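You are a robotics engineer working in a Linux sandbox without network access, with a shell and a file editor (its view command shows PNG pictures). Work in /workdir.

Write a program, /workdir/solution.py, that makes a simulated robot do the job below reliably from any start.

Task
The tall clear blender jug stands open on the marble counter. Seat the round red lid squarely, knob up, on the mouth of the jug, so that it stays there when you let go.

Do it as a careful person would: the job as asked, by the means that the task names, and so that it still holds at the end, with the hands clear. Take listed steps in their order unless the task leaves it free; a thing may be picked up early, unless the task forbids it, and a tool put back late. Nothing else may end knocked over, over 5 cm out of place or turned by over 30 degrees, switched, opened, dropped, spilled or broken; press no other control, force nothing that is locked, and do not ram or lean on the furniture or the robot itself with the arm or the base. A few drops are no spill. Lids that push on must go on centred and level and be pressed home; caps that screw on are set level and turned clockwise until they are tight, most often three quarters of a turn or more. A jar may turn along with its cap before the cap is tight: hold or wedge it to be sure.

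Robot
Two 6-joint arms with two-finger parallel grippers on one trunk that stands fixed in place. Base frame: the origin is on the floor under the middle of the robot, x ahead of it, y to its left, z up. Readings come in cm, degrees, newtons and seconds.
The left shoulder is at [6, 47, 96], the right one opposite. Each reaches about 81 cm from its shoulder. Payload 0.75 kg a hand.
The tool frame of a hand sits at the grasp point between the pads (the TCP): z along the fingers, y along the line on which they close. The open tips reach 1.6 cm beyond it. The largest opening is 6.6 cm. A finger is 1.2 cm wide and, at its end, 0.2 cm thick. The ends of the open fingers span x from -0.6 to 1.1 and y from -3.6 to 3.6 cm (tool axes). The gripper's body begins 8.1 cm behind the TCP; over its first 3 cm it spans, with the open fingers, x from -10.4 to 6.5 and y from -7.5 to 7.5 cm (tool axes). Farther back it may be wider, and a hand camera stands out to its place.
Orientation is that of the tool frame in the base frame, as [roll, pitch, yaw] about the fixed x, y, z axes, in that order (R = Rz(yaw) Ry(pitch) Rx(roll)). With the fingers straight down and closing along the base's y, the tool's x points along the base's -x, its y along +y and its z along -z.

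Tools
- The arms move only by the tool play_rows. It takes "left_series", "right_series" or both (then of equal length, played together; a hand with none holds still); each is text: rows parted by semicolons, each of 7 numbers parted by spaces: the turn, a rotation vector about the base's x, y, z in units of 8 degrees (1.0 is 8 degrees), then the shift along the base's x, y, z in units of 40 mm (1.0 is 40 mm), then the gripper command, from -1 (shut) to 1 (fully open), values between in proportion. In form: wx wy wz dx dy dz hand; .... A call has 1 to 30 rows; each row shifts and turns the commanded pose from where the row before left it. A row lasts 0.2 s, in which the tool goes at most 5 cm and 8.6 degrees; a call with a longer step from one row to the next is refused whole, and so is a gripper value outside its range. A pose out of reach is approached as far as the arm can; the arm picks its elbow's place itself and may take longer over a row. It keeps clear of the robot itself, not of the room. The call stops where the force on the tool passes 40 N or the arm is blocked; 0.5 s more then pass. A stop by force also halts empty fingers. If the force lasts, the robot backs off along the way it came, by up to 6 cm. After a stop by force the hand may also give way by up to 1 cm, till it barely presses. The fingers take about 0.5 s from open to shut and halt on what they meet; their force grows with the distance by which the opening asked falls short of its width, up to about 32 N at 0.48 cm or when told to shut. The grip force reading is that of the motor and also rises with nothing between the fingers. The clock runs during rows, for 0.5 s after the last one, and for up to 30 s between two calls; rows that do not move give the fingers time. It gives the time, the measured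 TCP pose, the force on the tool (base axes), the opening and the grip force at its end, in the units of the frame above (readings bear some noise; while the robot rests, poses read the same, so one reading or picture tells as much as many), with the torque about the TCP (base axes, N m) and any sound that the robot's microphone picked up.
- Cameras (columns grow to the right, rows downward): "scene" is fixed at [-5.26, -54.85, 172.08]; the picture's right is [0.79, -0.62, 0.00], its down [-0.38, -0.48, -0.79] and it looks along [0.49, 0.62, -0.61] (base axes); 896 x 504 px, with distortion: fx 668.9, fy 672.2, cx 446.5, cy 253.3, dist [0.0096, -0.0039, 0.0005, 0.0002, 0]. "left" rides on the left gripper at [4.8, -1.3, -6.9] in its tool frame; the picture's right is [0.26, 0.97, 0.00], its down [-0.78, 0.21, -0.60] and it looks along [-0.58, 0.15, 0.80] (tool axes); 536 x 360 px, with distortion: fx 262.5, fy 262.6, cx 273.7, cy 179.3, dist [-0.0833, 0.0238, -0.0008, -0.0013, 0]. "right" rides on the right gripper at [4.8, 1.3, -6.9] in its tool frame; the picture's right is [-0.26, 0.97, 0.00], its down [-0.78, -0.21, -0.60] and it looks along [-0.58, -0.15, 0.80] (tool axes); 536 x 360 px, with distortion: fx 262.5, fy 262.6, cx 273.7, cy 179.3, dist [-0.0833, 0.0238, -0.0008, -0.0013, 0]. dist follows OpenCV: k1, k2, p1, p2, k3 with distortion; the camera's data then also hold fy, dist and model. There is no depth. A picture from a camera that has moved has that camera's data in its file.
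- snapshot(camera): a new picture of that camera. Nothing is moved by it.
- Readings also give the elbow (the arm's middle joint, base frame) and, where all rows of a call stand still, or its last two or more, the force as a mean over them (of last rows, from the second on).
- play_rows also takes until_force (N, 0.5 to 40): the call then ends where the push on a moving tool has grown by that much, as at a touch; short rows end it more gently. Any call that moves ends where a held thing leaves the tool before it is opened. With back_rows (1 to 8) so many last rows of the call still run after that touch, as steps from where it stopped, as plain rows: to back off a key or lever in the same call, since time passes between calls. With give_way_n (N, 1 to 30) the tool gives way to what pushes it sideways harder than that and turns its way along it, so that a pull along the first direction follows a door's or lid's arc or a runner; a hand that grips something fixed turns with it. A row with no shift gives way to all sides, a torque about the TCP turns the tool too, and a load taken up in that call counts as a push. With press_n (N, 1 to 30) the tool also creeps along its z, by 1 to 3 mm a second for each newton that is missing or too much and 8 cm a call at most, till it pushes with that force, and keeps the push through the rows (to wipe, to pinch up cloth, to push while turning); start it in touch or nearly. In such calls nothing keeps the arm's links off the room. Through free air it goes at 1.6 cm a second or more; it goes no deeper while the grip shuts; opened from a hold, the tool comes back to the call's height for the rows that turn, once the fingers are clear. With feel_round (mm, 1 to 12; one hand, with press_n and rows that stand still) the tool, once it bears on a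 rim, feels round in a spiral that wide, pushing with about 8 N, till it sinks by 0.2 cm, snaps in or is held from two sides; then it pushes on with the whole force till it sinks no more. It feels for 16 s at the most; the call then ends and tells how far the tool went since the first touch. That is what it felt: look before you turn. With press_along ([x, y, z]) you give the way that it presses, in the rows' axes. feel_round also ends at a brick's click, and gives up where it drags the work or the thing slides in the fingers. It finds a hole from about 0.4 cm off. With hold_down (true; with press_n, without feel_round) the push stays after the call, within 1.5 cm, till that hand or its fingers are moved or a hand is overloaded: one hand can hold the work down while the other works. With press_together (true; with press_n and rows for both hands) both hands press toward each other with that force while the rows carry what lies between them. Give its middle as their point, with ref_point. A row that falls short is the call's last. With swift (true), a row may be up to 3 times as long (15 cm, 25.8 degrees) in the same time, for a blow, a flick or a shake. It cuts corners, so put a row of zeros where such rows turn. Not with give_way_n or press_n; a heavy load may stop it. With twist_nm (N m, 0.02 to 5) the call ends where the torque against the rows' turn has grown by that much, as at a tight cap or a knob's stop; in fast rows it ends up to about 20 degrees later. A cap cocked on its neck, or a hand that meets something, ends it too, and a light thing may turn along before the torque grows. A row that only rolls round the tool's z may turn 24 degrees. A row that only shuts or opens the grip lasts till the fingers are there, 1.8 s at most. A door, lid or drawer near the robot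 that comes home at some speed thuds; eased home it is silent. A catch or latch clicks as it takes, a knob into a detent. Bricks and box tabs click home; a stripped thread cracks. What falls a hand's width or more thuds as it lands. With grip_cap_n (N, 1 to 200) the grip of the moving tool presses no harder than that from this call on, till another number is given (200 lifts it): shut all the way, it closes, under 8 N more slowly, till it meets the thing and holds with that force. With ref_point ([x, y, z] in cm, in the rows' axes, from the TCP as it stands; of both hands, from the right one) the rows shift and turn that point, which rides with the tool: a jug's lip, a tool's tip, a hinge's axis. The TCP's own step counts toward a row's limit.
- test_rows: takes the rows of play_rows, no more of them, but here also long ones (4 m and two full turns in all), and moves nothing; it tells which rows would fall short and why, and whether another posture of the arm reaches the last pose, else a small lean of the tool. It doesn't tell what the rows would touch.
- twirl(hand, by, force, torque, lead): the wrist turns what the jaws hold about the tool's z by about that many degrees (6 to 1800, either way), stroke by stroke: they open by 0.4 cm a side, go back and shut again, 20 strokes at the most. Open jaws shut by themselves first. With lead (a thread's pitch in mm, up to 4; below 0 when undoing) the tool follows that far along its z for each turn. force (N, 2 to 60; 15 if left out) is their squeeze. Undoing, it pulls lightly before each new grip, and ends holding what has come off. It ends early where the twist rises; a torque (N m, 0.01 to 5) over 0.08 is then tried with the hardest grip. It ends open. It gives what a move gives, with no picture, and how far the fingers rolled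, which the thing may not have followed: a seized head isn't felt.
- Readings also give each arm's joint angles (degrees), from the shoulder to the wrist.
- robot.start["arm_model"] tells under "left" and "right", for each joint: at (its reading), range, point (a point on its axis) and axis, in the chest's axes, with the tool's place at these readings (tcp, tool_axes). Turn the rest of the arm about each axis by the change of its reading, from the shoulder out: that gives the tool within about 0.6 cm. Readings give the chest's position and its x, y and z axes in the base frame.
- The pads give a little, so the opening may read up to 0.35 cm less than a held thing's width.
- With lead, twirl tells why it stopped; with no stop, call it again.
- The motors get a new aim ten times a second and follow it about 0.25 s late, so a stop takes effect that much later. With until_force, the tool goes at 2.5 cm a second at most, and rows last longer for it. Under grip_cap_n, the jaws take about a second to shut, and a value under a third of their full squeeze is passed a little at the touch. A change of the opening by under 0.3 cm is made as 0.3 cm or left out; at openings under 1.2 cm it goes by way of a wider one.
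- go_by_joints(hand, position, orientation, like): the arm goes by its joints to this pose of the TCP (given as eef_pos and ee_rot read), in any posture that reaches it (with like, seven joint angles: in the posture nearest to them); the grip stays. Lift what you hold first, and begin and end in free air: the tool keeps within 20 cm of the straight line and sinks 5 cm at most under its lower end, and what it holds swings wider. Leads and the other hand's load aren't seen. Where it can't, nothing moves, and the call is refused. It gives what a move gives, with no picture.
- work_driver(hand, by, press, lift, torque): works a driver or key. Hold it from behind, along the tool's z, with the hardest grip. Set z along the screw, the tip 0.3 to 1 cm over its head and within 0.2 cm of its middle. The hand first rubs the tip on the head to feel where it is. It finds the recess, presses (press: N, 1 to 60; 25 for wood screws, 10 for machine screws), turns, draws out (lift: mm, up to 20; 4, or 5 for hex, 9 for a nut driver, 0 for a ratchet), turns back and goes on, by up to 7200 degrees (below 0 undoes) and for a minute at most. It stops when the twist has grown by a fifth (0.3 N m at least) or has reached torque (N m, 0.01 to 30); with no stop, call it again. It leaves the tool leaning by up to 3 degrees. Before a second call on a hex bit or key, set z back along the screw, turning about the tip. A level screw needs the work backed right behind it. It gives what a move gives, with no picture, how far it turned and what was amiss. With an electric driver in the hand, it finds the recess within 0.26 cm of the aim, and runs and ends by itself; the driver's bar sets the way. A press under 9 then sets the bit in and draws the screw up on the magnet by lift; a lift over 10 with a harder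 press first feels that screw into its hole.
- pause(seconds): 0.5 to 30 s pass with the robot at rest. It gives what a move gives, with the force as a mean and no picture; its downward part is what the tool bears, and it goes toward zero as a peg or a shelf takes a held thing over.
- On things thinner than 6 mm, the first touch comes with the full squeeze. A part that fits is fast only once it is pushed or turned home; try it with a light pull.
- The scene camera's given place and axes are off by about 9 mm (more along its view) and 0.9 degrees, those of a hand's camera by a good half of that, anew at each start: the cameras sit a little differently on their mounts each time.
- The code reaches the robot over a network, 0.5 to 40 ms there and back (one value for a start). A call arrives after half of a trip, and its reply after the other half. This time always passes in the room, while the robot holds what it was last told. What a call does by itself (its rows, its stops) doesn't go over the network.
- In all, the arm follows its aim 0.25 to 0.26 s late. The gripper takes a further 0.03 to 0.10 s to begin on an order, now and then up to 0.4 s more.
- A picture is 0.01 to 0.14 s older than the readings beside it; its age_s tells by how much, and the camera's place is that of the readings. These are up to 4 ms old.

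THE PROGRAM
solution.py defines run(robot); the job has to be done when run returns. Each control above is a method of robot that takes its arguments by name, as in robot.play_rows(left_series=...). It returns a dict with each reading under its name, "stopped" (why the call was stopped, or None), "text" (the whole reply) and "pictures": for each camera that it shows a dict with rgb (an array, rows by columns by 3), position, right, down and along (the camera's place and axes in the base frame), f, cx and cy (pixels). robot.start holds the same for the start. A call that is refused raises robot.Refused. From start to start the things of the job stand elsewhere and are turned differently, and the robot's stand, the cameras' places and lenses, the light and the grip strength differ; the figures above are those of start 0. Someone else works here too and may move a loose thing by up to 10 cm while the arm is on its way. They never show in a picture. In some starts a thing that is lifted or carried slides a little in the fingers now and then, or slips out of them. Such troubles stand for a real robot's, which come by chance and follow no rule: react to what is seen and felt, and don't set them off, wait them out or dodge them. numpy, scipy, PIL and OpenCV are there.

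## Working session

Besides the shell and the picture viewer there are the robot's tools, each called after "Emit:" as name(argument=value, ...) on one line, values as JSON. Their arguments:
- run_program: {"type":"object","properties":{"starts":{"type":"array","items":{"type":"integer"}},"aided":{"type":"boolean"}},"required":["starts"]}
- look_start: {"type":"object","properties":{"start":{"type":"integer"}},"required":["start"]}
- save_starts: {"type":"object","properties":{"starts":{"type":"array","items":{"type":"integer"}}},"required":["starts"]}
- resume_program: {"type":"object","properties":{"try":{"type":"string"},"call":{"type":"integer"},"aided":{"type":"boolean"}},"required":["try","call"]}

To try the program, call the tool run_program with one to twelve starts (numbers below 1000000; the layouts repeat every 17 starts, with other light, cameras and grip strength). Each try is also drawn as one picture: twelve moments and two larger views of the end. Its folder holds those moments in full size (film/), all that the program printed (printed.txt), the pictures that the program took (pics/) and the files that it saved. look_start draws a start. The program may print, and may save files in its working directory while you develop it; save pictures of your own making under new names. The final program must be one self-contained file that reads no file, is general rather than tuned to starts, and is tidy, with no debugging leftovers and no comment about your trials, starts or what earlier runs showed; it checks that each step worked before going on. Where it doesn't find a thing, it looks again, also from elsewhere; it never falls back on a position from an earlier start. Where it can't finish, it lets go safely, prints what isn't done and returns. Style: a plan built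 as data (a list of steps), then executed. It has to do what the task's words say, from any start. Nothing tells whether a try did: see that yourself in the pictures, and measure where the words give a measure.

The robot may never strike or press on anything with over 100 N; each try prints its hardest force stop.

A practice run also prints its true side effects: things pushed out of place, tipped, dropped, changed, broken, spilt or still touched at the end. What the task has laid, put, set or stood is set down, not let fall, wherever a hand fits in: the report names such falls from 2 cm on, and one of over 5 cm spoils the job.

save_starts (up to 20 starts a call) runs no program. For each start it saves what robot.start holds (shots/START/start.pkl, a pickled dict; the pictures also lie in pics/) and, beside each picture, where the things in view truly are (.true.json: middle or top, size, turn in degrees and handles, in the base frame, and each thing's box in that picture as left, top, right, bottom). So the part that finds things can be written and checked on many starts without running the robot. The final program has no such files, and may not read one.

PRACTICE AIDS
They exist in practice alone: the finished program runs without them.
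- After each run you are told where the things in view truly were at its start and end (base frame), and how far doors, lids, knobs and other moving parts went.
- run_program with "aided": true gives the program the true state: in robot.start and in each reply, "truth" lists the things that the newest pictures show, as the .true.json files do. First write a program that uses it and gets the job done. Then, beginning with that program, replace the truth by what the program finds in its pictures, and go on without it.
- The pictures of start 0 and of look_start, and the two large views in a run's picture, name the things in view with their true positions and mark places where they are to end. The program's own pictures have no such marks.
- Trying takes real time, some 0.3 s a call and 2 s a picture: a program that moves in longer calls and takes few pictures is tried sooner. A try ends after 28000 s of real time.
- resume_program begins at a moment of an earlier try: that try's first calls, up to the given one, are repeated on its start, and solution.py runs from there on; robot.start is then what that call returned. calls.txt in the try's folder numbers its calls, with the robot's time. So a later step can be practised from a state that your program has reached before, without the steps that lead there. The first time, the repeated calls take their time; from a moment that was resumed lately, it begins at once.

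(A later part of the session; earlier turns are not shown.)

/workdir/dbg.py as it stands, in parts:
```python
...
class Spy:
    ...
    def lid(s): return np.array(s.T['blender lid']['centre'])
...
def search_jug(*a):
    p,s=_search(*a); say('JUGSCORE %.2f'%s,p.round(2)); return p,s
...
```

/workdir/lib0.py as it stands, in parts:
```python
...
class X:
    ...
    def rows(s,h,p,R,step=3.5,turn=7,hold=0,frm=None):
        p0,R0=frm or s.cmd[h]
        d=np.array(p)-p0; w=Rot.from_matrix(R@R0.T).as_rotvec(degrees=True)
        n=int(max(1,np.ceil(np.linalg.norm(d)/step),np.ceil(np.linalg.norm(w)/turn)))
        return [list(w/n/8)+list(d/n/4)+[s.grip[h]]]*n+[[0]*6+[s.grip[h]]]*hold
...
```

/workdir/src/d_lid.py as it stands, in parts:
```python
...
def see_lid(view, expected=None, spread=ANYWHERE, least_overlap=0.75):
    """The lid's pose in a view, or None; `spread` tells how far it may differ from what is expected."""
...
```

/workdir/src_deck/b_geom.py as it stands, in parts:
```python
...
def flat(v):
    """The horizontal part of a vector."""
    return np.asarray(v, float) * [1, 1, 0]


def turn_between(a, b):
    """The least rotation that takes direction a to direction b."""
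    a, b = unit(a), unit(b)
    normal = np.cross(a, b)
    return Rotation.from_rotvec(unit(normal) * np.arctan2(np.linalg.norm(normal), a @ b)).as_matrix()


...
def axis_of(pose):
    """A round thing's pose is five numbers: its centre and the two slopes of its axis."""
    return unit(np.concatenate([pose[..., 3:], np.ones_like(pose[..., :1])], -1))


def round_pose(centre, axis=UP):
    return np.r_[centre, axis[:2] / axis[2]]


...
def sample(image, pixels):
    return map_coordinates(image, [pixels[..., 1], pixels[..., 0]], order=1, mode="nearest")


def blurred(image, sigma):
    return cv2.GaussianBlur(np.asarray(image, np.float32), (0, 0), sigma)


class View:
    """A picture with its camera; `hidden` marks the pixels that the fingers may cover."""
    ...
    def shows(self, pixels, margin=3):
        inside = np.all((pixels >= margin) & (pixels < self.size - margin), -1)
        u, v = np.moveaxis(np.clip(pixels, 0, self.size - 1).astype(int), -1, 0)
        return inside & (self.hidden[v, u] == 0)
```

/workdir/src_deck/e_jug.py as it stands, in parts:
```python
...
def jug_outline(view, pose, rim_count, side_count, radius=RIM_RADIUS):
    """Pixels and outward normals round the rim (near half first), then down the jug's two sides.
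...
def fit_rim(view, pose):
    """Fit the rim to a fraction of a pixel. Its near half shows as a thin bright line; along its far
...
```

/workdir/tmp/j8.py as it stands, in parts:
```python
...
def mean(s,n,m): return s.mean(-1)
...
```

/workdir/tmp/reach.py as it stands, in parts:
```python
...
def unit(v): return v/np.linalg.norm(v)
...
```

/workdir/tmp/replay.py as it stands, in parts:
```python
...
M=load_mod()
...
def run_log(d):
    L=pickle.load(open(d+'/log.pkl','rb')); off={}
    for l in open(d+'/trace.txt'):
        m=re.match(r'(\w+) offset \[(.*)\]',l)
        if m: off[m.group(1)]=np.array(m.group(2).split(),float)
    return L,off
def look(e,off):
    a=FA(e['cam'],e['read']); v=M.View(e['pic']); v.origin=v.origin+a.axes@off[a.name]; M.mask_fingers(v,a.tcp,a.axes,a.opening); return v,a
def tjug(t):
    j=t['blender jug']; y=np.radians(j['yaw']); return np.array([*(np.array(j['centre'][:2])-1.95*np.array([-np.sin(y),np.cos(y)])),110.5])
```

```bash
cd /workdir && cat tmp/t_rimv.py tmp/replay.py; grep -n "snap.*find_rim\|snap.*seat" runs/023_start16/trace.txt | head -8;  grep -n "snap.*seat" runs/023_start11/trace.txt | head -4; grep -n "snap.*seat" runs/023_start7/trace.txt | head -4
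```

```text
import sys; sys.path.insert(0,'tmp')
from replay import *
import cv2
ims=[]
for a in sys.argv[1:]:
    d,idx=a.split(':'); L,off=run_log('runs/'+d); e=L[int(idx)]; v,w=look(e,off)
    rim,sc=M.search_jug(v,M.round_pose(tjug(e['truth'])),np.array([4,4,3.5,.11,.11]),100000); rim=M.fit_rim(v,rim)
    K=4; i=np.clip((v.rgb[:,:,::-1]/255)**.6*255,0,255).astype(np.uint8); i=cv2.resize(i,None,fx=K,fy=K,interpolation=cv2.INTER_CUBIC)
    px,_=M.jug_outline(v,rim,40,8)
    for p in px: cv2.circle(i,tuple(int((x+.5)*K) for x in p),2,(0,255,0),-1)
    c=(v.project(rim[:3])*K).astype(int); y0=max(c[1]-400,0); ims.append(i[y0:y0+600,c[0]-400:c[0]+400])
while len(ims)%2: ims.append(ims[0]*0)
cv2.imwrite('tmp/m.png',np.vstack([np.hstack(ims[k:k+2]) for k in range(0,len(ims),2)]))
import sys,pickle,re,glob,os,numpy as np,importlib.util,types
def load_mod():
    m=types.ModuleType('m'); exec(''.join(open(f).read() for f in sorted(glob.glob('src/*.py'))),m.__dict__); return m
M=load_mod()
from scipy.spatial.transform import Rotation
class FA(M.Arm):
    def __init__(s,name,read): s.name=name; s.readings=read; s.side=1 if name=='left' else -1; s.grip=-1
def run_log(d):
    L=pickle.load(open(d+'/log.pkl','rb')); off={}
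    for l in open(d+'/trace.txt'):
        m=re.match(r'(\w+) offset \[(.*)\]',l)
        if m: off[m.group(1)]=np.array(m.group(2).split(),float)
    return L,off
def look(e,off):
    a=FA(e['cam'],e['read']); v=M.View(e['pic']); v.origin=v.origin+a.axes@off[a.name]; M.mask_fingers(v,a.tcp,a.axes,a.opening); return v,a
def tjug(t):
    j=t['blender jug']; y=np.radians(j['yaw']); return np.array([*(np.array(j['centre'][:2])-1.95*np.array([-np.sin(y),np.cos(y)])),110.5])
15:  snap 2 #10 find_rim left lid [ 44.2 -10.6  92. ] 0 jug [44.96  7.33] 0
45:  snap 7 #30 find_rim left lid [ 43.1 -16.   92. ] 0 jug [44.96  7.33] 0
98:  snap 17 #69 find_rim left lid [ 42.6 -16.4  92. ] 0 jug [44.96  7.33] 0
157:  snap 28 #112 find_rim left lid [ 41.6 -16.   92. ] 0 jug [44.96  7.33] 0
207:  snap 40 #150 find_rim left lid [ 41.8  -8.  120.9] 3 jug [44.96  7.33] 0
213:  snap 42 #153 seat left lid [ 44.3   5.7 119.2] 2 jug [44.96  7.33] 0
217:  snap 43 #156 seat left lid [ 45.3   7.1 115.8] 1 jug [44.96  7.33] 0
225:  snap 44 #163 seat left lid [ 45.3   7.1 114.5] 0 jug [44.96  7.33] 0
60:  snap 16 #40 seat left lid [ 43.6   5.2 119. ] 2 jug [45.04  6.64] 0
63:  snap 17 #42 seat left lid [ 44.4   6.6 116.2] 1 jug [45.04  6.64] 0
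71:  snap 18 #49 seat left lid [ 44.7   6.8 114.5] 1 jug [45.04  6.64] 0
71:  snap 18 #51 seat left lid [ 45.5   6.5 119.3] 3 jug [45.95  8.  ] 0
74:  snap 19 #53 seat left lid [ 46.5   7.8 116. ] 1 jug [45.95  8.  ] 0
82:  snap 20 #60 seat left lid [ 46.4   7.7 114.3] 1 jug [45.95  8.  ] 0
133:  snap 27 #102 seat left lid [ 44.1   6.4 120.6] 1 jug [45.95  8.03] 0
```

```bash
cd /workdir && for r in 023_start6 023_start7 022_start15; do grep -n "snap.*find_rim\|snap.*seat\|^RIM" runs/$r/trace.txt | head -12; echo; done
```

```text
92:  snap 18 #68 find_rim left lid [ 33.4 -20.   92. ] 0 jug [42.37  3.51] 0
94:RIM [ 43.43   3.39 110.35] [-0.9  2.5]
143:  snap 31 #107 find_rim left lid [ 40.1 -11.5 118.8] 3 jug [42.37  3.51] 0
145:RIM [ 43.39   3.42 110.37] [-0.9  2.5]
149:  snap 33 #110 seat left lid [ 42.3   1.9 118.5] 2 jug [42.37  3.51] 0
156:  snap 34 #116 seat left lid [ 42.7   3.3 115.8] 2 jug [42.37  3.51] 0
161:  snap 35 #120 seat left lid [ 43.1   3.3 114. ] 2 jug [42.37  3.51] 0
228:  snap 44 #179 find_rim left lid [ 40.7 -11.1 118.6] 2 jug [42.37  3.51] 0
230:RIM [ 43.34   3.42 110.33] [-0.9  2.5]
234:  snap 46 #182 seat left lid [ 41.4   1.1 119.3] 1 jug [42.37  3.51] 0
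238:  snap 47 #185 seat left lid [ 42.1   3.5 115.7] 1 jug [42.37  3.51] 0
243:  snap 48 #189 seat left lid [ 42.1   3.5 114.2] 1 jug [42.37  3.51] 0

15:  snap 2 #10 find_rim left lid [48.6 -7.3 92. ] 0 jug [45.95  8.  ] 0
17:RIM [ 47.26   8.35 110.54] [-1.6 -0.9]
65:  snap 16 #48 find_rim left lid [ 43.4  -7.3 121.7] 4 jug [45.95  8.  ] 0
67:RIM [ 47.04   8.44 110.5 ] [-1.5 -1.1]
71:  snap 18 #51 seat left lid [ 45.5   6.5 119.3] 3 jug [45.95  8.  ] 0
74:  snap 19 #53 seat left lid [ 46.5   7.8 116. ] 1 jug [45.95  8.  ] 0
82:  snap 20 #60 seat left lid [ 46.4   7.7 114.3] 1 jug [45.95  8.  ] 0
127:  snap 25 #99 find_rim left lid [ 43.8  -6.3 119.3] 0 jug [45.95  8.03] 0
129:RIM [ 46.59   8.71 110.65] [-1.  -0.8]
133:  snap 27 #102 seat left lid [ 44.1   6.4 120.6] 1 jug [45.95  8.03] 0
137:  snap 28 #105 seat left lid [ 45.7   8.1 116.3] 0 jug [45.95  8.03] 0
143:  snap 29 #110 seat left lid [ 46.    8.  114.5] 1 jug [45.95  8.03] 0

15:  snap 2 #10 find_rim left lid [47.7 -9.7 92. ] 0 jug [47.54  7.3 ] 0
17:RIM [ 48.1    7.57 109.64] [1.  0.3]
19:  snap 3 #12 find_rim left lid [47.7 -9.7 92. ] 0 jug [47.54  7.3 ] 0
21:RIM [ 48.28   7.46 109.58] [0.8 0.6]
64:  snap 15 #47 find_rim left lid [ 44.2  -6.5 120.9] 5 jug [47.54  7.3 ] 0
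66:RIM [ 48.33   7.42 109.52] [0.9 0.8]
70:  snap 17 #50 seat left lid [ 46.3   5.6 118.4] 5 jug [47.54  7.3 ] 0
74:  snap 18 #53 seat left lid [ 47.4   7.4 115.7] 1 jug [47.54  7.3 ] 0
78:  snap 19 #56 seat left lid [ 47.9   7.1 115.6] 1 jug [47.54  7.3 ] 0
86:  snap 20 #63 seat left lid [ 48.1   6.8 114.3] 3 jug [47.54  7.3 ] 0
93:  snap 21 #69 seat left lid [ 47.8   7.1 114.4] 2 jug [47.54  7.3 ] 0
143:  snap 25 #115 find_rim left lid [ 44.9  -5.7 117.8] 2 jug [47.44  7.34] 0
```

```bash
cd /workdir && python3 tmp/t_rimv.py 023_start6:31 023_start7:16 022_start15:15 023_start16:40
```

```text
(no output)
```

View /workdir/tmp/m.png

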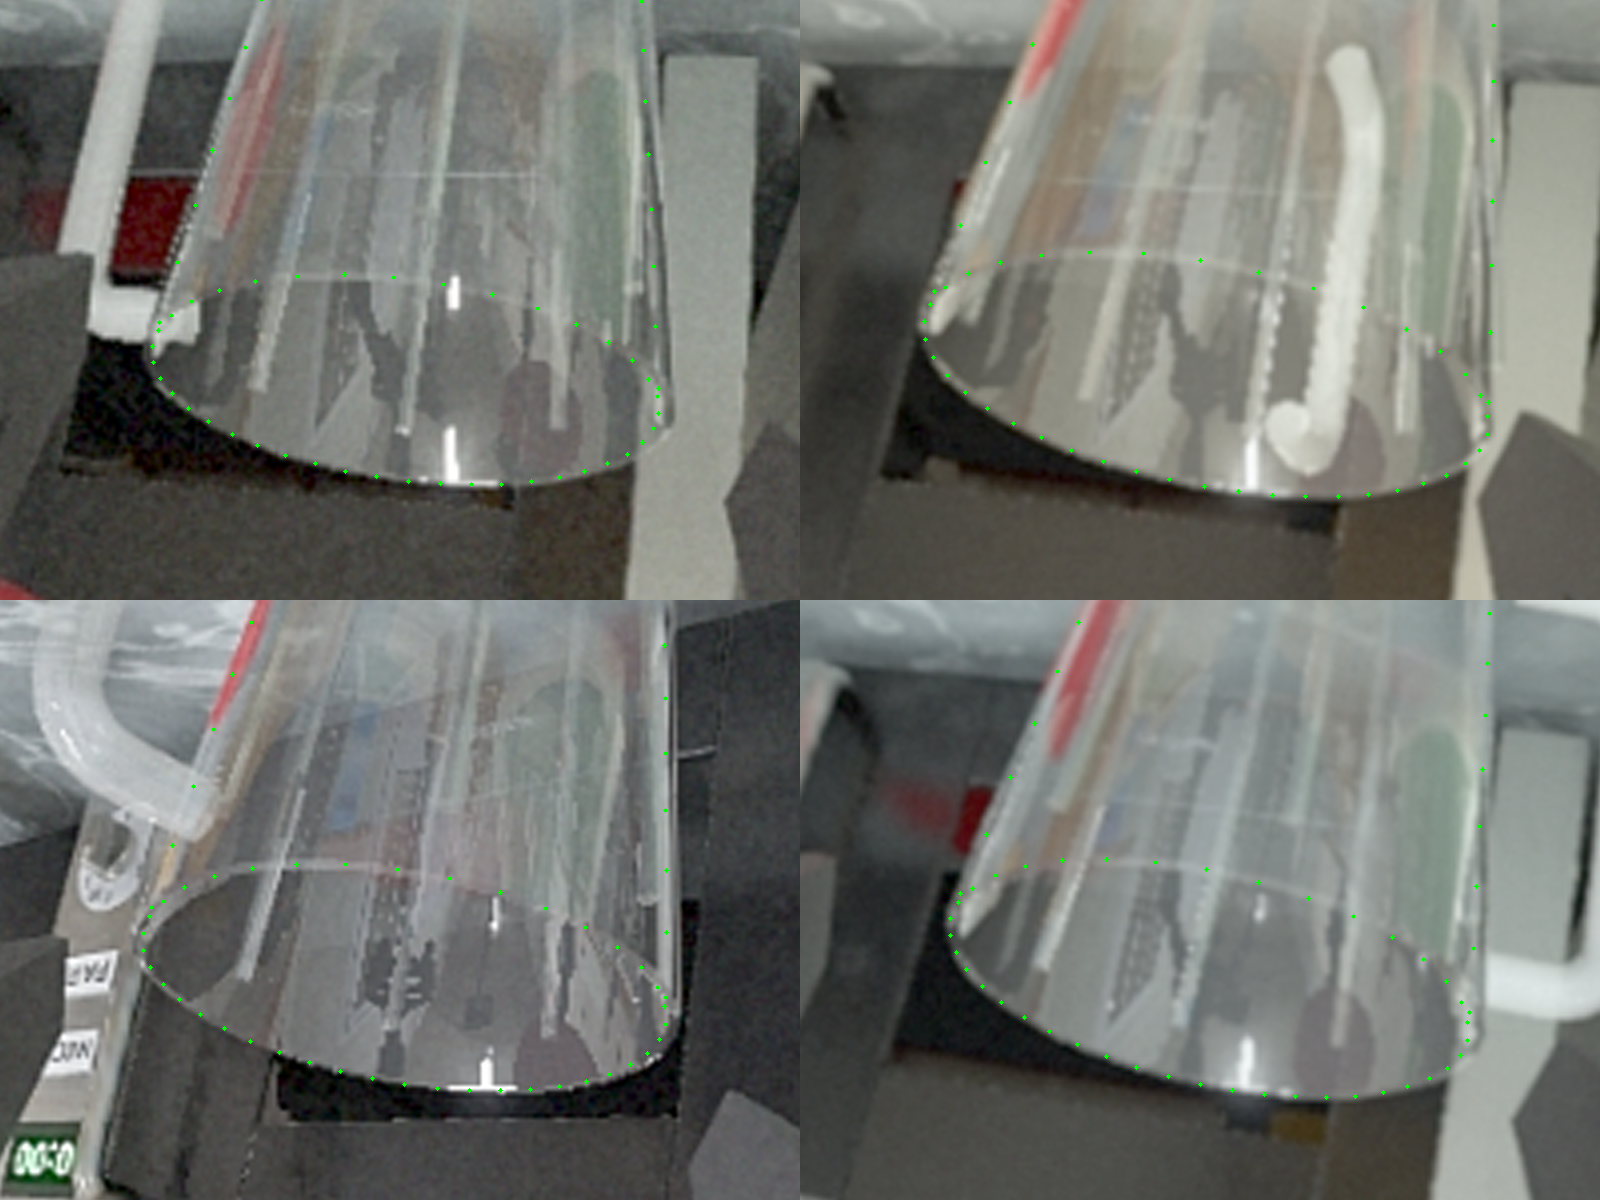

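```bash
cd /workdir && cat > tmp/mk_rimset.py <<'E'
import sys; sys.path.insert(0,'tmp')
from replay import *
from multiprocessing import Pool
def one(d):
    out=[]
    try: L,off=run_log(d)
    except Exception as e: return out
    for i,e in enumerate(L):
        if e['tag']!='find_rim' or 'blender jug' not in e['truth'] or e['cam'] not in off: continue
        v,a=look(e,off); tj=tjug(e['truth'])
        est=[]
        for f in L[i+1:]:
            if f['tag']=='find_rim': break
            if f['cam']!=e['cam'] or 'blender lid' not in f['truth'] or 'blender jug' not in f['truth']: continue
            if np.abs(np.array(f['pic']['position'])-e['pic']['position']).max()>0.03: continue
            tl=np.array(f['truth']['blender lid']['centre'])-[0,0,2]
            if not(np.linalg.norm(tl-tj)<4.2) or f['truth']['blender lid'].get('tilt',0)>1.5 or np.linalg.norm(tjug(f['truth'])-tj)>0.12: continue
            w,_=look(f,off); lid=M.see_lid(w,M.round_pose(tl),M.IN_OTHER_HAND,0.7)
            if lid is not None: est.append((lid,tl))
        if not est: continue
        rough,sc=M.search_jug(v,M.round_pose(tj),np.array([4,4,3.5,.11,.11]),100000); rim=M.fit_rim(v,rough)
        R=M.turn_between(M.UP,M.axis_of(rim))
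        T=np.array([lid[:3]+R@(tj-tl) for lid,tl in est])
        out.append(dict(name=d[5:]+':%d'%i,cam=e['cam'],view=v.__dict__,rough=rough,true=np.r_[np.median(T,0),rim[3:]],n=len(T),sd=T.std(0)))
    return out
ds=sum((sorted(glob.glob(a)) for a in sys.argv[2:]),[])
with Pool(4) as p: S=sum(p.map(one,ds),[])
pickle.dump(S,open(sys.argv[1],'wb')); print(len(S))
E
nproc; time python3 tmp/mk_rimset.py tmp/rimset.pkl 'runs/01[6-9]_*' 'runs/020_*' 'runs/02[23]_*'
cat > tmp/ev_rim.py <<'E'
import sys; sys.path.insert(0,'tmp')
from replay import *
def load(*files):
    S=sum((pickle.load(open(f,'rb')) for f in files),[])
    for s in S:
        v=M.View.__new__(M.View); v.__dict__.update(s['view']); s['v']=v
    return S
def err(s,rim):
    sight=M.unit(M.flat(s['true'][:3]-s['v'].origin)); e=rim[:3]-s['true'][:3]
    return np.array([e@sight,e@np.cross(M.UP,sight),e[2]])
def evaluate(S,fit,show=False):
    E=np.array([err(s,fit(s['v'],s['rough'])) for s in S])
    if show:
        for s,e in zip(S,E): print(s['name'],s['cam'],s['n'],e.round(2))
    out=''
    for cam in ('left','right'):
        k=np.array([s['cam']==cam for s in S]); h=np.hypot(E[k,0],E[k,1])
        out+='%s n%d mean %s sd %s med %.2f >.25: %d max %.2f | '%(cam,k.sum(),E[k,:2].mean(0).round(2),E[k,:2].std(0).round(2),np.median(h),(h>.25).sum(),h.max())
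    return out
if __name__=='__main__':
    S=load(*sys.argv[1:]); print(evaluate(S,M.fit_rim,True))
E
python3 tmp/ev_rim.py tmp/rimset.pkl
```

```text
2
8
016_start2:29 right 4 [ 0.18 -0.01 -0.07]
016_start4:55 right 2 [ 0.05  0.03 -0.07]
022_start11:36 left 1 [ 1.05  0.07 -0.43]
022_start11:73 right 1 [ 0.25 -0.05 -0.11]
022_start15:25 left 2 [ 0.4  -0.07 -0.2 ]
023_start16:49 left 3 [ 0.27 -0.19 -0.11]
023_start6:44 left 3 [ 0.78 -0.08 -0.35]
023_start7:25 left 4 [ 0.07  0.02 -0.03]
left n5 mean [ 0.51 -0.05] sd [0.35 0.09] med 0.40 >.25: 4 max 1.05 | right n3 mean [ 0.16 -0.01] sd [0.08 0.03] med 0.18 >.25: 1 max 0.25 | 
real	0m10.901s
user	0m19.157s
sys	0m1.998s
```

```bash
cd /workdir && sed -i "s/\.max()>0.03: continue/.max()>0.4: continue/" tmp/mk_rimset.py && python3 tmp/mk_rimset.py tmp/rimset.pkl 'runs/01[6-9]_*' 'runs/020_*' 'runs/02[23]_*' && python3 tmp/ev_rim.py tmp/rimset.pkl; python3 - <<'E'
import sys; sys.path.insert(0,'/workdir/tmp')
from replay import *
L,off=run_log('runs/023_start11')
for i,e in enumerate(L):
    if e['cam']=='left': print(i,e['tag'],e['pic']['position'],e['read']['left_eef_pos'],e['read']['left_ee_rot'],list(e['truth']))
E
```

```text
35
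016_start1:30 right 9 [ 0.01 -0.04 -0.03]
016_start2:29 right 11 [ 0.18 -0.02 -0.1 ]
016_start4:28 right 8 [ 0.06  0.12 -0.03]
016_start4:55 right 8 [ 0.08  0.02 -0.03]
016_start6:23 right 11 [ 0.18 -0.13 -0.08]
016_start8:28 right 12 [-0.09 -0.12  0.03]
016_start9:27 right 10 [-0.05  0.02  0.  ]
019_start11:25 right 2 [ 0.05  0.03 -0.08]
019_start11:47 right 2 [ 0.18 -0.09 -0.07]
019_start12:26 right 4 [ 0.06 -0.01 -0.06]
019_start13:24 right 3 [ 0.24 -0.37 -0.12]
019_start3:23 right 4 [ 0.15 -0.06 -0.07]
019_start5:27 right 5 [ 0.09 -0.14  0.03]
019_start7:23 right 4 [ 0.08 -0.13 -0.05]
020_start14:31 right 4 [ 0.05  0.06 -0.04]
020_start15:26 right 3 [-0.14  0.05  0.02]
020_start16:23 right 3 [ 0.01 -0.06 -0.03]
020_start17:25 right 2 [ 0.34 -0.06 -0.23]
020_start17:33 right 3 [ 0.43  0.05 -0.27]
020_start27:27 right 2 [ 0.35  0.21 -0.21]
020_start27:34 right 3 [-0.09 -0.39 -0.01]
020_start28:24 right 4 [-0.14  0.01 -0.01]
022_start11:36 left 1 [ 1.05  0.07 -0.43]
022_start11:73 right 4 [ 0.13 -0.07 -0.05]
022_start15:15 left 3 [ 0.62  0.   -0.3 ]
022_start15:25 left 3 [ 0.46 -0.06 -0.23]
022_start3:55 right 3 [ 0.05 -0.01 -0.04]
023_start11:14 left 3 [-0.28  0.11  0.13]
023_start16:40 left 3 [ 0.39 -0.18 -0.07]
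023_start16:49 left 3 [ 0.27 -0.19 -0.11]
023_start4:15 left 2 [-0.15  0.02  0.02]
023_start6:31 left 1 [ 0.87 -0.13 -0.32]
023_start6:44 left 3 [ 0.78 -0.08 -0.35]
023_start7:16 left 3 [ 0.09 -0.03 -0.  ]
023_start7:25 left 4 [ 0.07  0.02 -0.03]
left n11 mean [ 0.38 -0.04] sd [0.41 0.09] med 0.43 >.25: 8 max 1.05 | right n24 mean [ 0.09 -0.05] sd [0.15 0.13] med 0.15 >.25: 5 max 0.44 | 
1 calibrate [  8.84  21.94 111.98] [14.32, 22.21, 105.53] [179.6, 4.8, 170.0] ['blender lid', 'blender jug']
3 find_rim [ 21.27  11.78 120.1 ] [29.36, 10.02, 118.16] [179.6, 41.6, 159.2] ['blender lid', 'blender jug']
14 find_rim [ 21.52  11.54 120.22] [29.64, 9.8, 118.33] [179.9, 41.9, 159.6] ['blender lid', 'blender jug']
16 seat [ 21.54  11.53 120.2 ] [29.66, 9.78, 118.32] [179.9, 41.9, 159.6] ['blender lid', 'blender jug']
17 seat [ 21.54  11.52 120.19] [29.67, 9.78, 118.31] [179.8, 41.9, 159.6] ['blender lid', 'blender jug']
18 seat [ 21.55  11.51 120.17] [29.68, 9.77, 118.28] [179.8, 41.9, 159.5] ['blender lid', 'blender jug']
19 confirm [ 21.57  11.47 120.1 ] [29.72, 9.73, 118.18] [179.6, 41.8, 159.5] ['blender lid', 'blender jug']
```

```bash
cd /workdir && cat > tmp/strips.py <<'E'
import sys; sys.path.insert(0,'tmp')
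from ev_rim import *
import cv2
S=load('tmp/rimset.pkl'); rows=[]
for s in S:
    if not any(s['name'].startswith(a) for a in sys.argv[1:]): continue
    v=s['v']; px,nm=M.jug_outline(v,s['true'],400,80,6.6)
    a,b=px[400:480],px[480:]; order=np.r_[np.arange(479,399,-1),np.arange(200,400),np.arange(480,560)]
    if np.linalg.norm(px[400]-px[200])>np.linalg.norm(px[400]-px[399]): order=np.r_[np.arange(559,479,-1),np.arange(200,400),np.arange(400,480)]
    st=np.arange(8,-8.01,-0.2); P=px[order][None]+st[:,None,None]*nm[order][None]
    im=np.stack([M.sample(v.rgb[:,:,c],P) for c in (2,1,0)],-1); im=np.clip((im/255)**.7*255,0,255).astype(np.uint8)
    im=cv2.resize(im,None,fx=4,fy=1); im[40,::8]=(0,255,0); im[-2:]=255
    cv2.putText(im,s['name']+s['cam'][0],(500,14),0,.5,(0,255,255),1); rows.append(im)
cv2.imwrite('tmp/m.png',np.vstack(rows))
E
python3 tmp/strips.py 022_start11:36 022_start15:15 023_start11 023_start16:40 023_start4 023_start6:44 023_start7:25 020_start17:25 020_start27:34 019_start13 016_start1 016_start6
```

```text
(no output)
```

View /workdir/tmp/m.png

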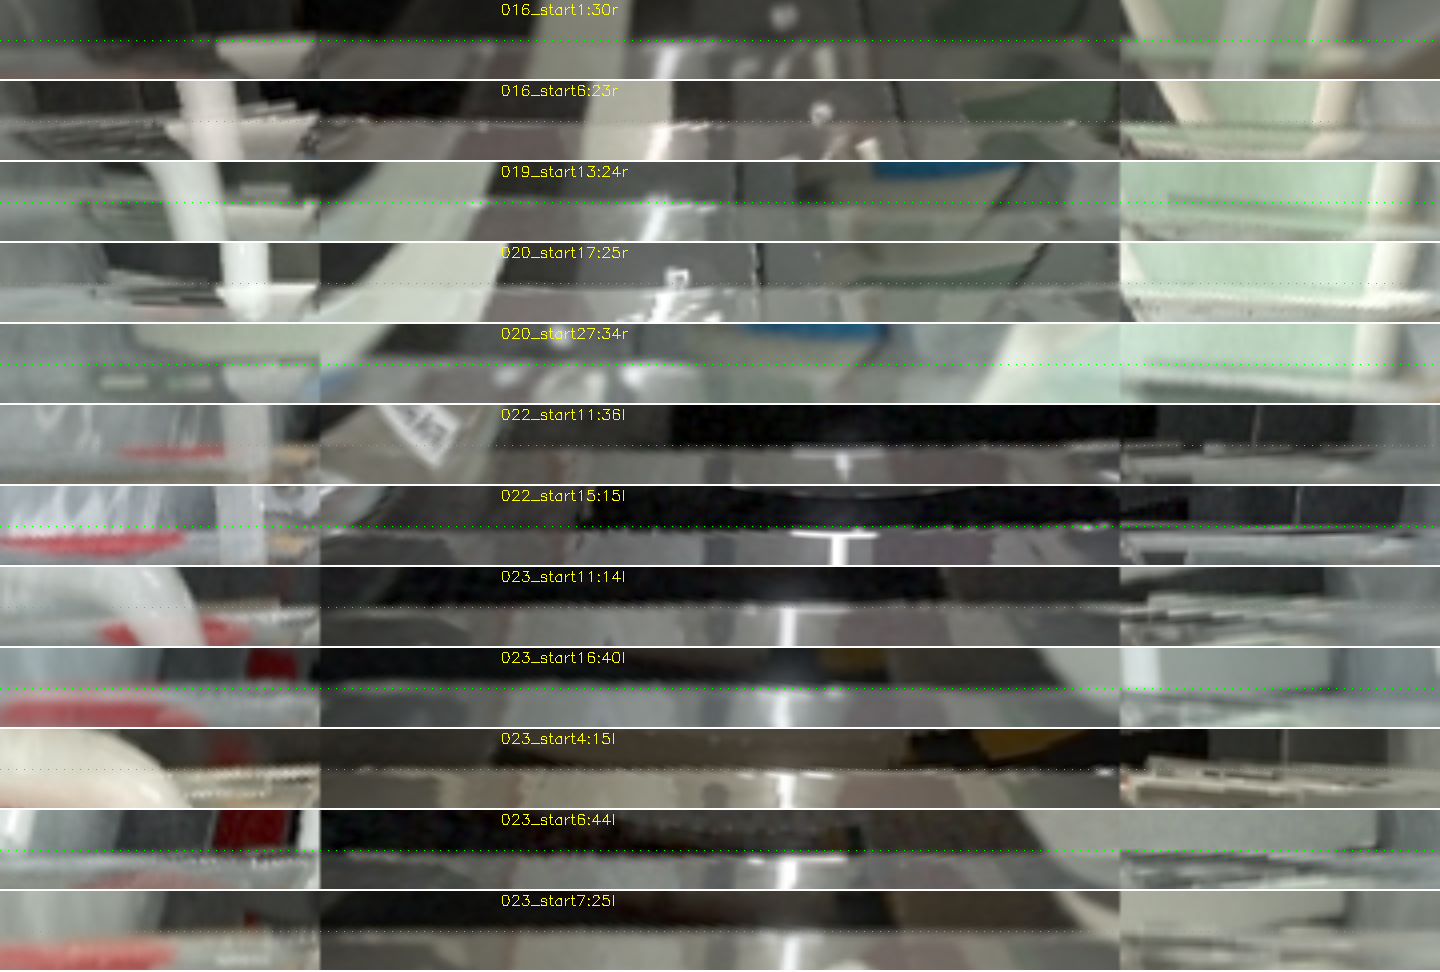

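```bash
cd /workdir && cat > tmp/var_rim.py <<'E'
import sys; sys.path.insert(0,'tmp')
from ev_rim import *
from scipy.optimize import least_squares
import itertools,cv2
def make(mode='outer',thr=0.35,floor=3,along=2,wall=6.6,excl=0.21,stages=((5, 1.5), (4, 0.8), (2.5, 0.5), (1.5, 0.4)),sidew=1.0,farpol=True,rimr=6.5,lam=1.0):
  def fit_rim(view, pose):
    rim_count, side_count = 120, 24
    index = np.arange(rim_count + 2 * side_count)
    on_line = index < rim_count // 2; on_side=index>=rim_count
    usable = (index >= rim_count) | (np.abs(index % (rim_count // 2) - (rim_count - 2) / 4) < np.where(on_line,0.21,excl) * rim_count)
    rgb = M.blurred(view.rgb, 0.7)
    def outline(x):
        line = M.jug_outline(view, x, rim_count, side_count, rimr)
        edge = M.jug_outline(view, x, rim_count, side_count, wall)
        return [np.where(on_line[:, None], a, b) for a, b in zip(line, edge)]
    for reach, slack in stages:
        pixels, normals = outline(pose)
        steps = np.arange(-reach, reach + 0.01, 0.125)
        alongs = np.linspace(-1, 1, 5)[:, None, None, None] * (np.where(on_side,along,2)[:,None,None]*normals[:, None, ::-1] * [1, -1])
        def profile(shift):
            P=pixels[:, None] + (steps[:, None] + shift) * normals[:, None] + alongs
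            return np.stack([M.sample(rgb[:,:,c],P).mean(0) for c in range(3)],-1)
        line = (profile(0) - (profile(-2) + profile(2)) / 2).mean(-1)
        step = profile(-0.75) - profile(0.75)
        edge = step.mean(-1); mag=np.linalg.norm(step,axis=-1)/3**.5
        use=on_side if farpol else ~on_line
        if mode=='abs': edge=np.where(use[:,None],mag,edge)
        if mode=='outer':
            pk=np.zeros_like(mag,bool); pk[:,1:-1]=(mag[:,1:-1]>=mag[:,2:])&(mag[:,1:-1]>mag[:,:-2])
            pk&=(mag>thr*mag.max(1,keepdims=True))&(mag>floor)
            last=len(steps)-1-pk[:,::-1].argmax(1)
            edge=np.where(use[:,None],mag*(np.arange(len(steps))==last[:,None])*pk,edge)
        if mode=='clean':
            out=np.linalg.norm(profile(1.25)-profile(3.25),axis=-1)/3**.5
            edge=np.where(use[:,None],mag-lam*out,edge)
        if mode=='ratio':
            out=(np.linalg.norm(profile(1.25)-profile(2.75),axis=-1)+np.linalg.norm(profile(2.5)-profile(4),axis=-1))/3**.5
            edge=np.where(use[:,None],10*mag/(lam*out+floor),edge)
        response = np.where(on_line[:, None], 2 * line, edge)
        peak = response.argmax(1)
        strength = np.maximum(response.max(1), 0) * usable * view.shows(pixels) * (peak > 0) * (peak < len(steps) - 1)
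        weight, found = strength / (strength + 6)*np.where(on_side,sidew,1), pixels + steps[peak, None] * normals
        def misfit(x):
            miss = ((outline(x)[0] - found) * normals).sum(1)
            return weight * np.sign(miss) * np.sqrt(np.log1p((miss / slack) ** 2))
        pose = least_squares(misfit, pose, x_scale=[1, 1, 1, 0.1, 0.1], xtol=1e-6, max_nfev=30).x
    return pose
  return fit_rim
if __name__=='__main__':
    S=load(*glob.glob('tmp/rimset*.pkl'))
    for a in sys.argv[1:]:
        print(a,'\n   ',evaluate(S,make(**eval('dict(%s)'%a))),flush=True)
E
time python3 tmp/var_rim.py "mode='old'" "mode='old',excl=0.25" "mode='old',sidew=0,excl=0.25" "mode='abs'" "mode='outer'" "mode='outer',along=5" "mode='outer',along=5,excl=.25" "mode='outer',along=5,excl=.25,farpol=False" "mode='clean',along=5" "mode='clean',along=5,excl=.25,farpol=False" "mode='clean',along=5,lam=2,excl=.25" "mode='ratio',along=5,floor=10"
```

```text
mode='old' 
    left n11 mean [ 0.38 -0.04] sd [0.41 0.09] med 0.43 >.25: 8 max 1.05 | right n24 mean [ 0.09 -0.05] sd [0.15 0.13] med 0.15 >.25: 5 max 0.44 | 
mode='old',excl=0.25 
    left n11 mean [ 0.36 -0.04] sd [0.4  0.09] med 0.42 >.25: 8 max 1.06 | right n24 mean [ 0.06 -0.05] sd [0.15 0.12] med 0.13 >.25: 5 max 0.43 | 
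mode='old',sidew=0,excl=0.25 
    left n11 mean [0.81 0.02] sd [0.29 0.07] med 0.89 >.25: 10 max 1.14 | right n24 mean [-0.03 -0.04] sd [0.22 0.14] med 0.17 >.25: 7 max 0.58 | 
mode='abs' 
    left n11 mean [0.44 0.01] sd [0.43 0.05] med 0.47 >.25: 8 max 1.09 | right n24 mean [ 0.25 -0.06] sd [0.37 0.1 ] med 0.15 >.25: 9 max 1.00 | 
mode='outer' 
    left n11 mean [0.2 0. ] sd [0.23 0.06] med 0.30 >.25: 7 max 0.45 | right n24 mean [ 0.05 -0.05] sd [0.22 0.11] med 0.15 >.25: 8 max 0.47 | 
mode='outer',along=5 
    left n11 mean [0.19 0.01] sd [0.24 0.06] med 0.32 >.25: 8 max 0.45 | right n24 mean [ 0.05 -0.05] sd [0.22 0.11] med 0.14 >.25: 8 max 0.49 | 
mode='outer',along=5,excl=.25 
    left n11 mean [0.16 0.01] sd [0.22 0.05] med 0.27 >.25: 6 max 0.43 | right n24 mean [ 0.05 -0.06] sd [0.17 0.11] med 0.13 >.25: 6 max 0.42 | 
mode='outer',along=5,excl=.25,farpol=False 
    left n11 mean [0.16 0.01] sd [0.22 0.05] med 0.27 >.25: 6 max 0.43 | right n24 mean [ 0.03 -0.05] sd [0.24 0.11] med 0.13 >.25: 7 max 0.88 | 
mode='clean',along=5 
    left n11 mean [ 0.17 -0.01] sd [0.33 0.08] med 0.32 >.25: 7 max 0.93 | right n24 mean [ 0.2  -0.11] sd [0.41 0.11] med 0.23 >.25: 12 max 1.00 | 
mode='clean',along=5,excl=.25,farpol=False 
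    left n11 mean [ 0.14 -0.01] sd [0.31 0.09] med 0.27 >.25: 7 max 0.82 | right n24 mean [ 0.16 -0.1 ] sd [0.38 0.1 ] med 0.19 >.25: 11 max 0.98 | 
mode='clean',along=5,lam=2,excl=.25 
    left n11 mean [ 0.02 -0.02] sd [0.2  0.04] med 0.15 >.25: 3 max 0.41 | right n24 mean [ 0.1 -0.1] sd [0.38 0.11] med 0.24 >.25: 11 max 1.22 | 
mode='ratio',along=5,floor=10 
    left n11 mean [ 0.07 -0.01] sd [0.25 0.06] med 0.22 >.25: 5 max 0.47 | right n24 mean [-0.01 -0.09] sd [0.25 0.11] med 0.22 >.25: 9 max 0.54 | 
real	1m33.680s
user	1m33.373s
sys	0m0.492s
```

```bash
cd /workdir && time python3 tmp/var_rim.py "excl=.25" "excl=.25,thr=.2" "excl=.25,thr=.2,floor=2" "excl=.25,thr=.5" "excl=.25,thr=0,floor=4" "excl=.25,wall=6.55"  "excl=.25,rimr=6.45" "excl=.25,sidew=2" "excl=.25,stages=((5,1.5),(4,.8),(3.5,.5),(2.5,.4))" "excl=.25,stages=((4,1.5),(3,.8),(3,.5),(3,.4),(2,.4))"
```

```text
excl=.25 
    left n11 mean [0.16 0.  ] sd [0.21 0.05] med 0.24 >.25: 5 max 0.43 | right n24 mean [ 0.04 -0.05] sd [0.19 0.11] med 0.14 >.25: 8 max 0.42 | 
excl=.25,thr=.2 
    left n11 mean [0.15 0.01] sd [0.21 0.05] med 0.25 >.25: 5 max 0.41 | right n24 mean [-0.04 -0.02] sd [0.23 0.1 ] med 0.14 >.25: 8 max 0.52 | 
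excl=.25,thr=.2,floor=2 
    left n11 mean [0.16 0.  ] sd [0.21 0.05] med 0.24 >.25: 5 max 0.41 | right n24 mean [-0.04 -0.02] sd [0.23 0.1 ] med 0.14 >.25: 8 max 0.51 | 
excl=.25,thr=.5 
    left n11 mean [0.25 0.02] sd [0.33 0.05] med 0.29 >.25: 7 max 1.03 | right n24 mean [ 0.07 -0.06] sd [0.19 0.11] med 0.14 >.25: 7 max 0.46 | 
excl=.25,thr=0,floor=4 
    left n11 mean [0.15 0.  ] sd [0.21 0.05] med 0.25 >.25: 6 max 0.41 | right n24 mean [-0.07 -0.01] sd [0.19 0.06] med 0.13 >.25: 7 max 0.52 | 
excl=.25,wall=6.55 
    left n11 mean [-0.   -0.01] sd [0.21 0.05] med 0.12 >.25: 3 max 0.44 | right n24 mean [-0.12 -0.06] sd [0.19 0.11] med 0.20 >.25: 8 max 0.57 | 
excl=.25,rimr=6.45 
    left n11 mean [0.15 0.01] sd [0.21 0.05] med 0.21 >.25: 4 max 0.44 | right n24 mean [ 0.02 -0.05] sd [0.17 0.11] med 0.15 >.25: 7 max 0.40 | 
excl=.25,sidew=2 
    left n11 mean [0.16 0.  ] sd [0.23 0.07] med 0.25 >.25: 6 max 0.45 | right n24 mean [ 0.03 -0.04] sd [0.19 0.09] med 0.15 >.25: 7 max 0.44 | 
excl=.25,stages=((5,1.5),(4,.8),(3.5,.5),(2.5,.4)) 
    left n11 mean [0.15 0.  ] sd [0.2  0.05] med 0.21 >.25: 5 max 0.45 | right n24 mean [ 0.02 -0.05] sd [0.2  0.11] med 0.15 >.25: 8 max 0.42 | 
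excl=.25,stages=((4,1.5),(3,.8),(3,.5),(3,.4),(2,.4)) 
    left n11 mean [0.22 0.01] sd [0.31 0.05] med 0.23 >.25: 5 max 0.94 | right n24 mean [ 0.03 -0.04] sd [0.17 0.09] med 0.13 >.25: 6 max 0.42 | 
real	1m10.501s
user	1m10.312s
sys	0m0.372s
```

```bash
cd /workdir && grep -n -B4 -A3 "passed its limit" runs/023_start16/trace.txt runs/023_start7/trace.txt | cut -c1-230
```

```text
runs/023_start16/trace.txt-250-    #187 194.8 r by [-0.01  0.01 -0.35] at [45.09, 5.95, 113.87] p56.3 F [-8.2, -15.0, 10.8] J [50, 2, 44] op 4.62   
runs/023_start16/trace.txt-251-    #188 195.8 r by [ 0.04  0.05 -0.35] at [45.08, 5.93, 113.89] p56.1 F [-11.2, -17.7, 7.8] J [50, 1, 44] op 4.62   
runs/023_start16/trace.txt-252-    #189 196.7 r by [ 0.05  0.07 -0.35] at [45.12, 5.97, 113.88] p55.8 F [-17.8, -22.8, 8.3] J [49, 2, 45] op 4.62   
runs/023_start16/trace.txt-253-    #190 197.6 r by [ 0.01  0.03 -0.35] at [45.17, 6.03, 113.86] p56.1 F [3.8, 4.4, 30.2] J [49, 2, 45] op 4.62   
runs/023_start16/trace.txt:254:    #191 198.6 r by [-0.04 -0.03 -0.35] at [45.29, 6.11, 113.88] p56.7 F [0.6, 0.8, -1.0] J [49, 2, 44] op 4.62  STOP stopped in row 2 (right hand): the force on the tool passed its limit at 40 N (th
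runs/023_start16/trace.txt-255-  snap 45 #192 gauge_rim_plane left lid [ 45.5   7.1 112.6] 0 jug [44.96  7.33] 0
runs/023_start16/trace.txt-256-MOUTH [0.18 0.05 0.17 0.02 0.02]
runs/023_start16/trace.txt-257-  snap 46 #193 check_hold right lid [ 45.5   7.1 112.6] 0 jug [44.96  7.33] 0
--
runs/023_start16/trace.txt-304-    #230 233.5 r by [ 0.12  0.17 -0.35] at [44.61, 6.08, 115.58] p53.9 F [-5.3, -9.7, 8.9] J [40, -1, 53] op 4.53   
runs/023_start16/trace.txt-305-    #231 234.4 r by [ 0.11  0.15 -0.35] at [44.78, 6.18, 115.54] p54.2 F [-2.0, -5.7, 13.4] J [40, -2, 53] op 4.53   
runs/023_start16/trace.txt-306-    #232 235.6 r by [-0.06  0.05 -0.35] at [44.8, 6.23, 115.54] p54.4 F [-5.1, -9.1, 8.2] J [40, -2, 53] op 4.53   
runs/023_start16/trace.txt-307-    #233 236.5 r by [-0.08  0.   -0.35] at [44.85, 6.26, 115.41] p54.4 F [15.1, 18.9, 33.1] J [40, -1, 52] op 4.53   HEARD snap
runs/023_start16/trace.txt:308:    #234 237.3 r by [ 0.  0. -2.] at [44.84, 6.29, 115.41] p54.5 F [-3.9, -6.6, -4.6] J [41, -1, 52] op 4.53  STOP stopped in row 2 (right hand): the force on the tool passed its limit at 40 N (the r
runs/023_start16/trace.txt-309-STEP let_go right
runs/023_start16/trace.txt-310-    #235 239.0 r by [0. 0. 0.] at [44.87, 6.26, 115.41] p54.5 F [0.3, -1.3, -0.2] J [41, -1, 52] op 6.6   
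runs/023_start16/trace.txt-311-    #236 240.2 r by [0. 0. 4.] at [44.74, 5.99, 119.95] p55.5 F [-5.1, -8.5, -4.5] J [17, -1, 67] op 6.6   
--
runs/023_start7/trace.txt-111-    #88 83.3 r by [ 0.   -0.06 -0.35] at [45.82, 7.11, 113.76] p57.6 F [-0.9, 1.0, 16.0] J [46, 0, 43] op 4.62   
runs/023_start7/trace.txt-112-    #89 84.2 r by [ 0.   -0.02 -0.35] at [45.83, 7.05, 113.8] p57.4 F [-10.7, -13.6, 8.1] J [46, 0, 44] op 4.62   
runs/023_start7/trace.txt-113-    #90 85.1 r by [-0.01  0.04 -0.35] at [45.85, 7.05, 113.79] p57.5 F [9.9, 12.6, 29.2] J [46, 0, 43] op 4.62   
runs/023_start7/trace.txt-114-    #91 86.0 r by [-0.03  0.04 -0.35] at [45.85, 7.06, 113.78] p57.6 F [7.1, 10.4, 27.1] J [46, 0, 43] op 4.62   
runs/023_start7/trace.txt:115:    #92 87.0 r by [-0.03  0.03 -0.35] at [45.8, 7.17, 113.73] p57.9 F [-8.4, -11.6, -8.4] J [47, 0, 43] op 4.62  STOP stopped in row 2 (right hand): the force on the tool passed its limit at 40 N (the
runs/023_start7/trace.txt-116-  snap 21 #93 gauge_rim_plane left lid [ 46.3   7.8 112.5] 0 jug [45.95  8.03] 0
runs/023_start7/trace.txt-117-MOUTH [-0.07  0.03  0.19  0.02  0.  ]
runs/023_start7/trace.txt-118-  snap 22 #94 check_hold right lid [ 46.3   7.8 112.5] 0 jug [45.95  8.03] 0
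```

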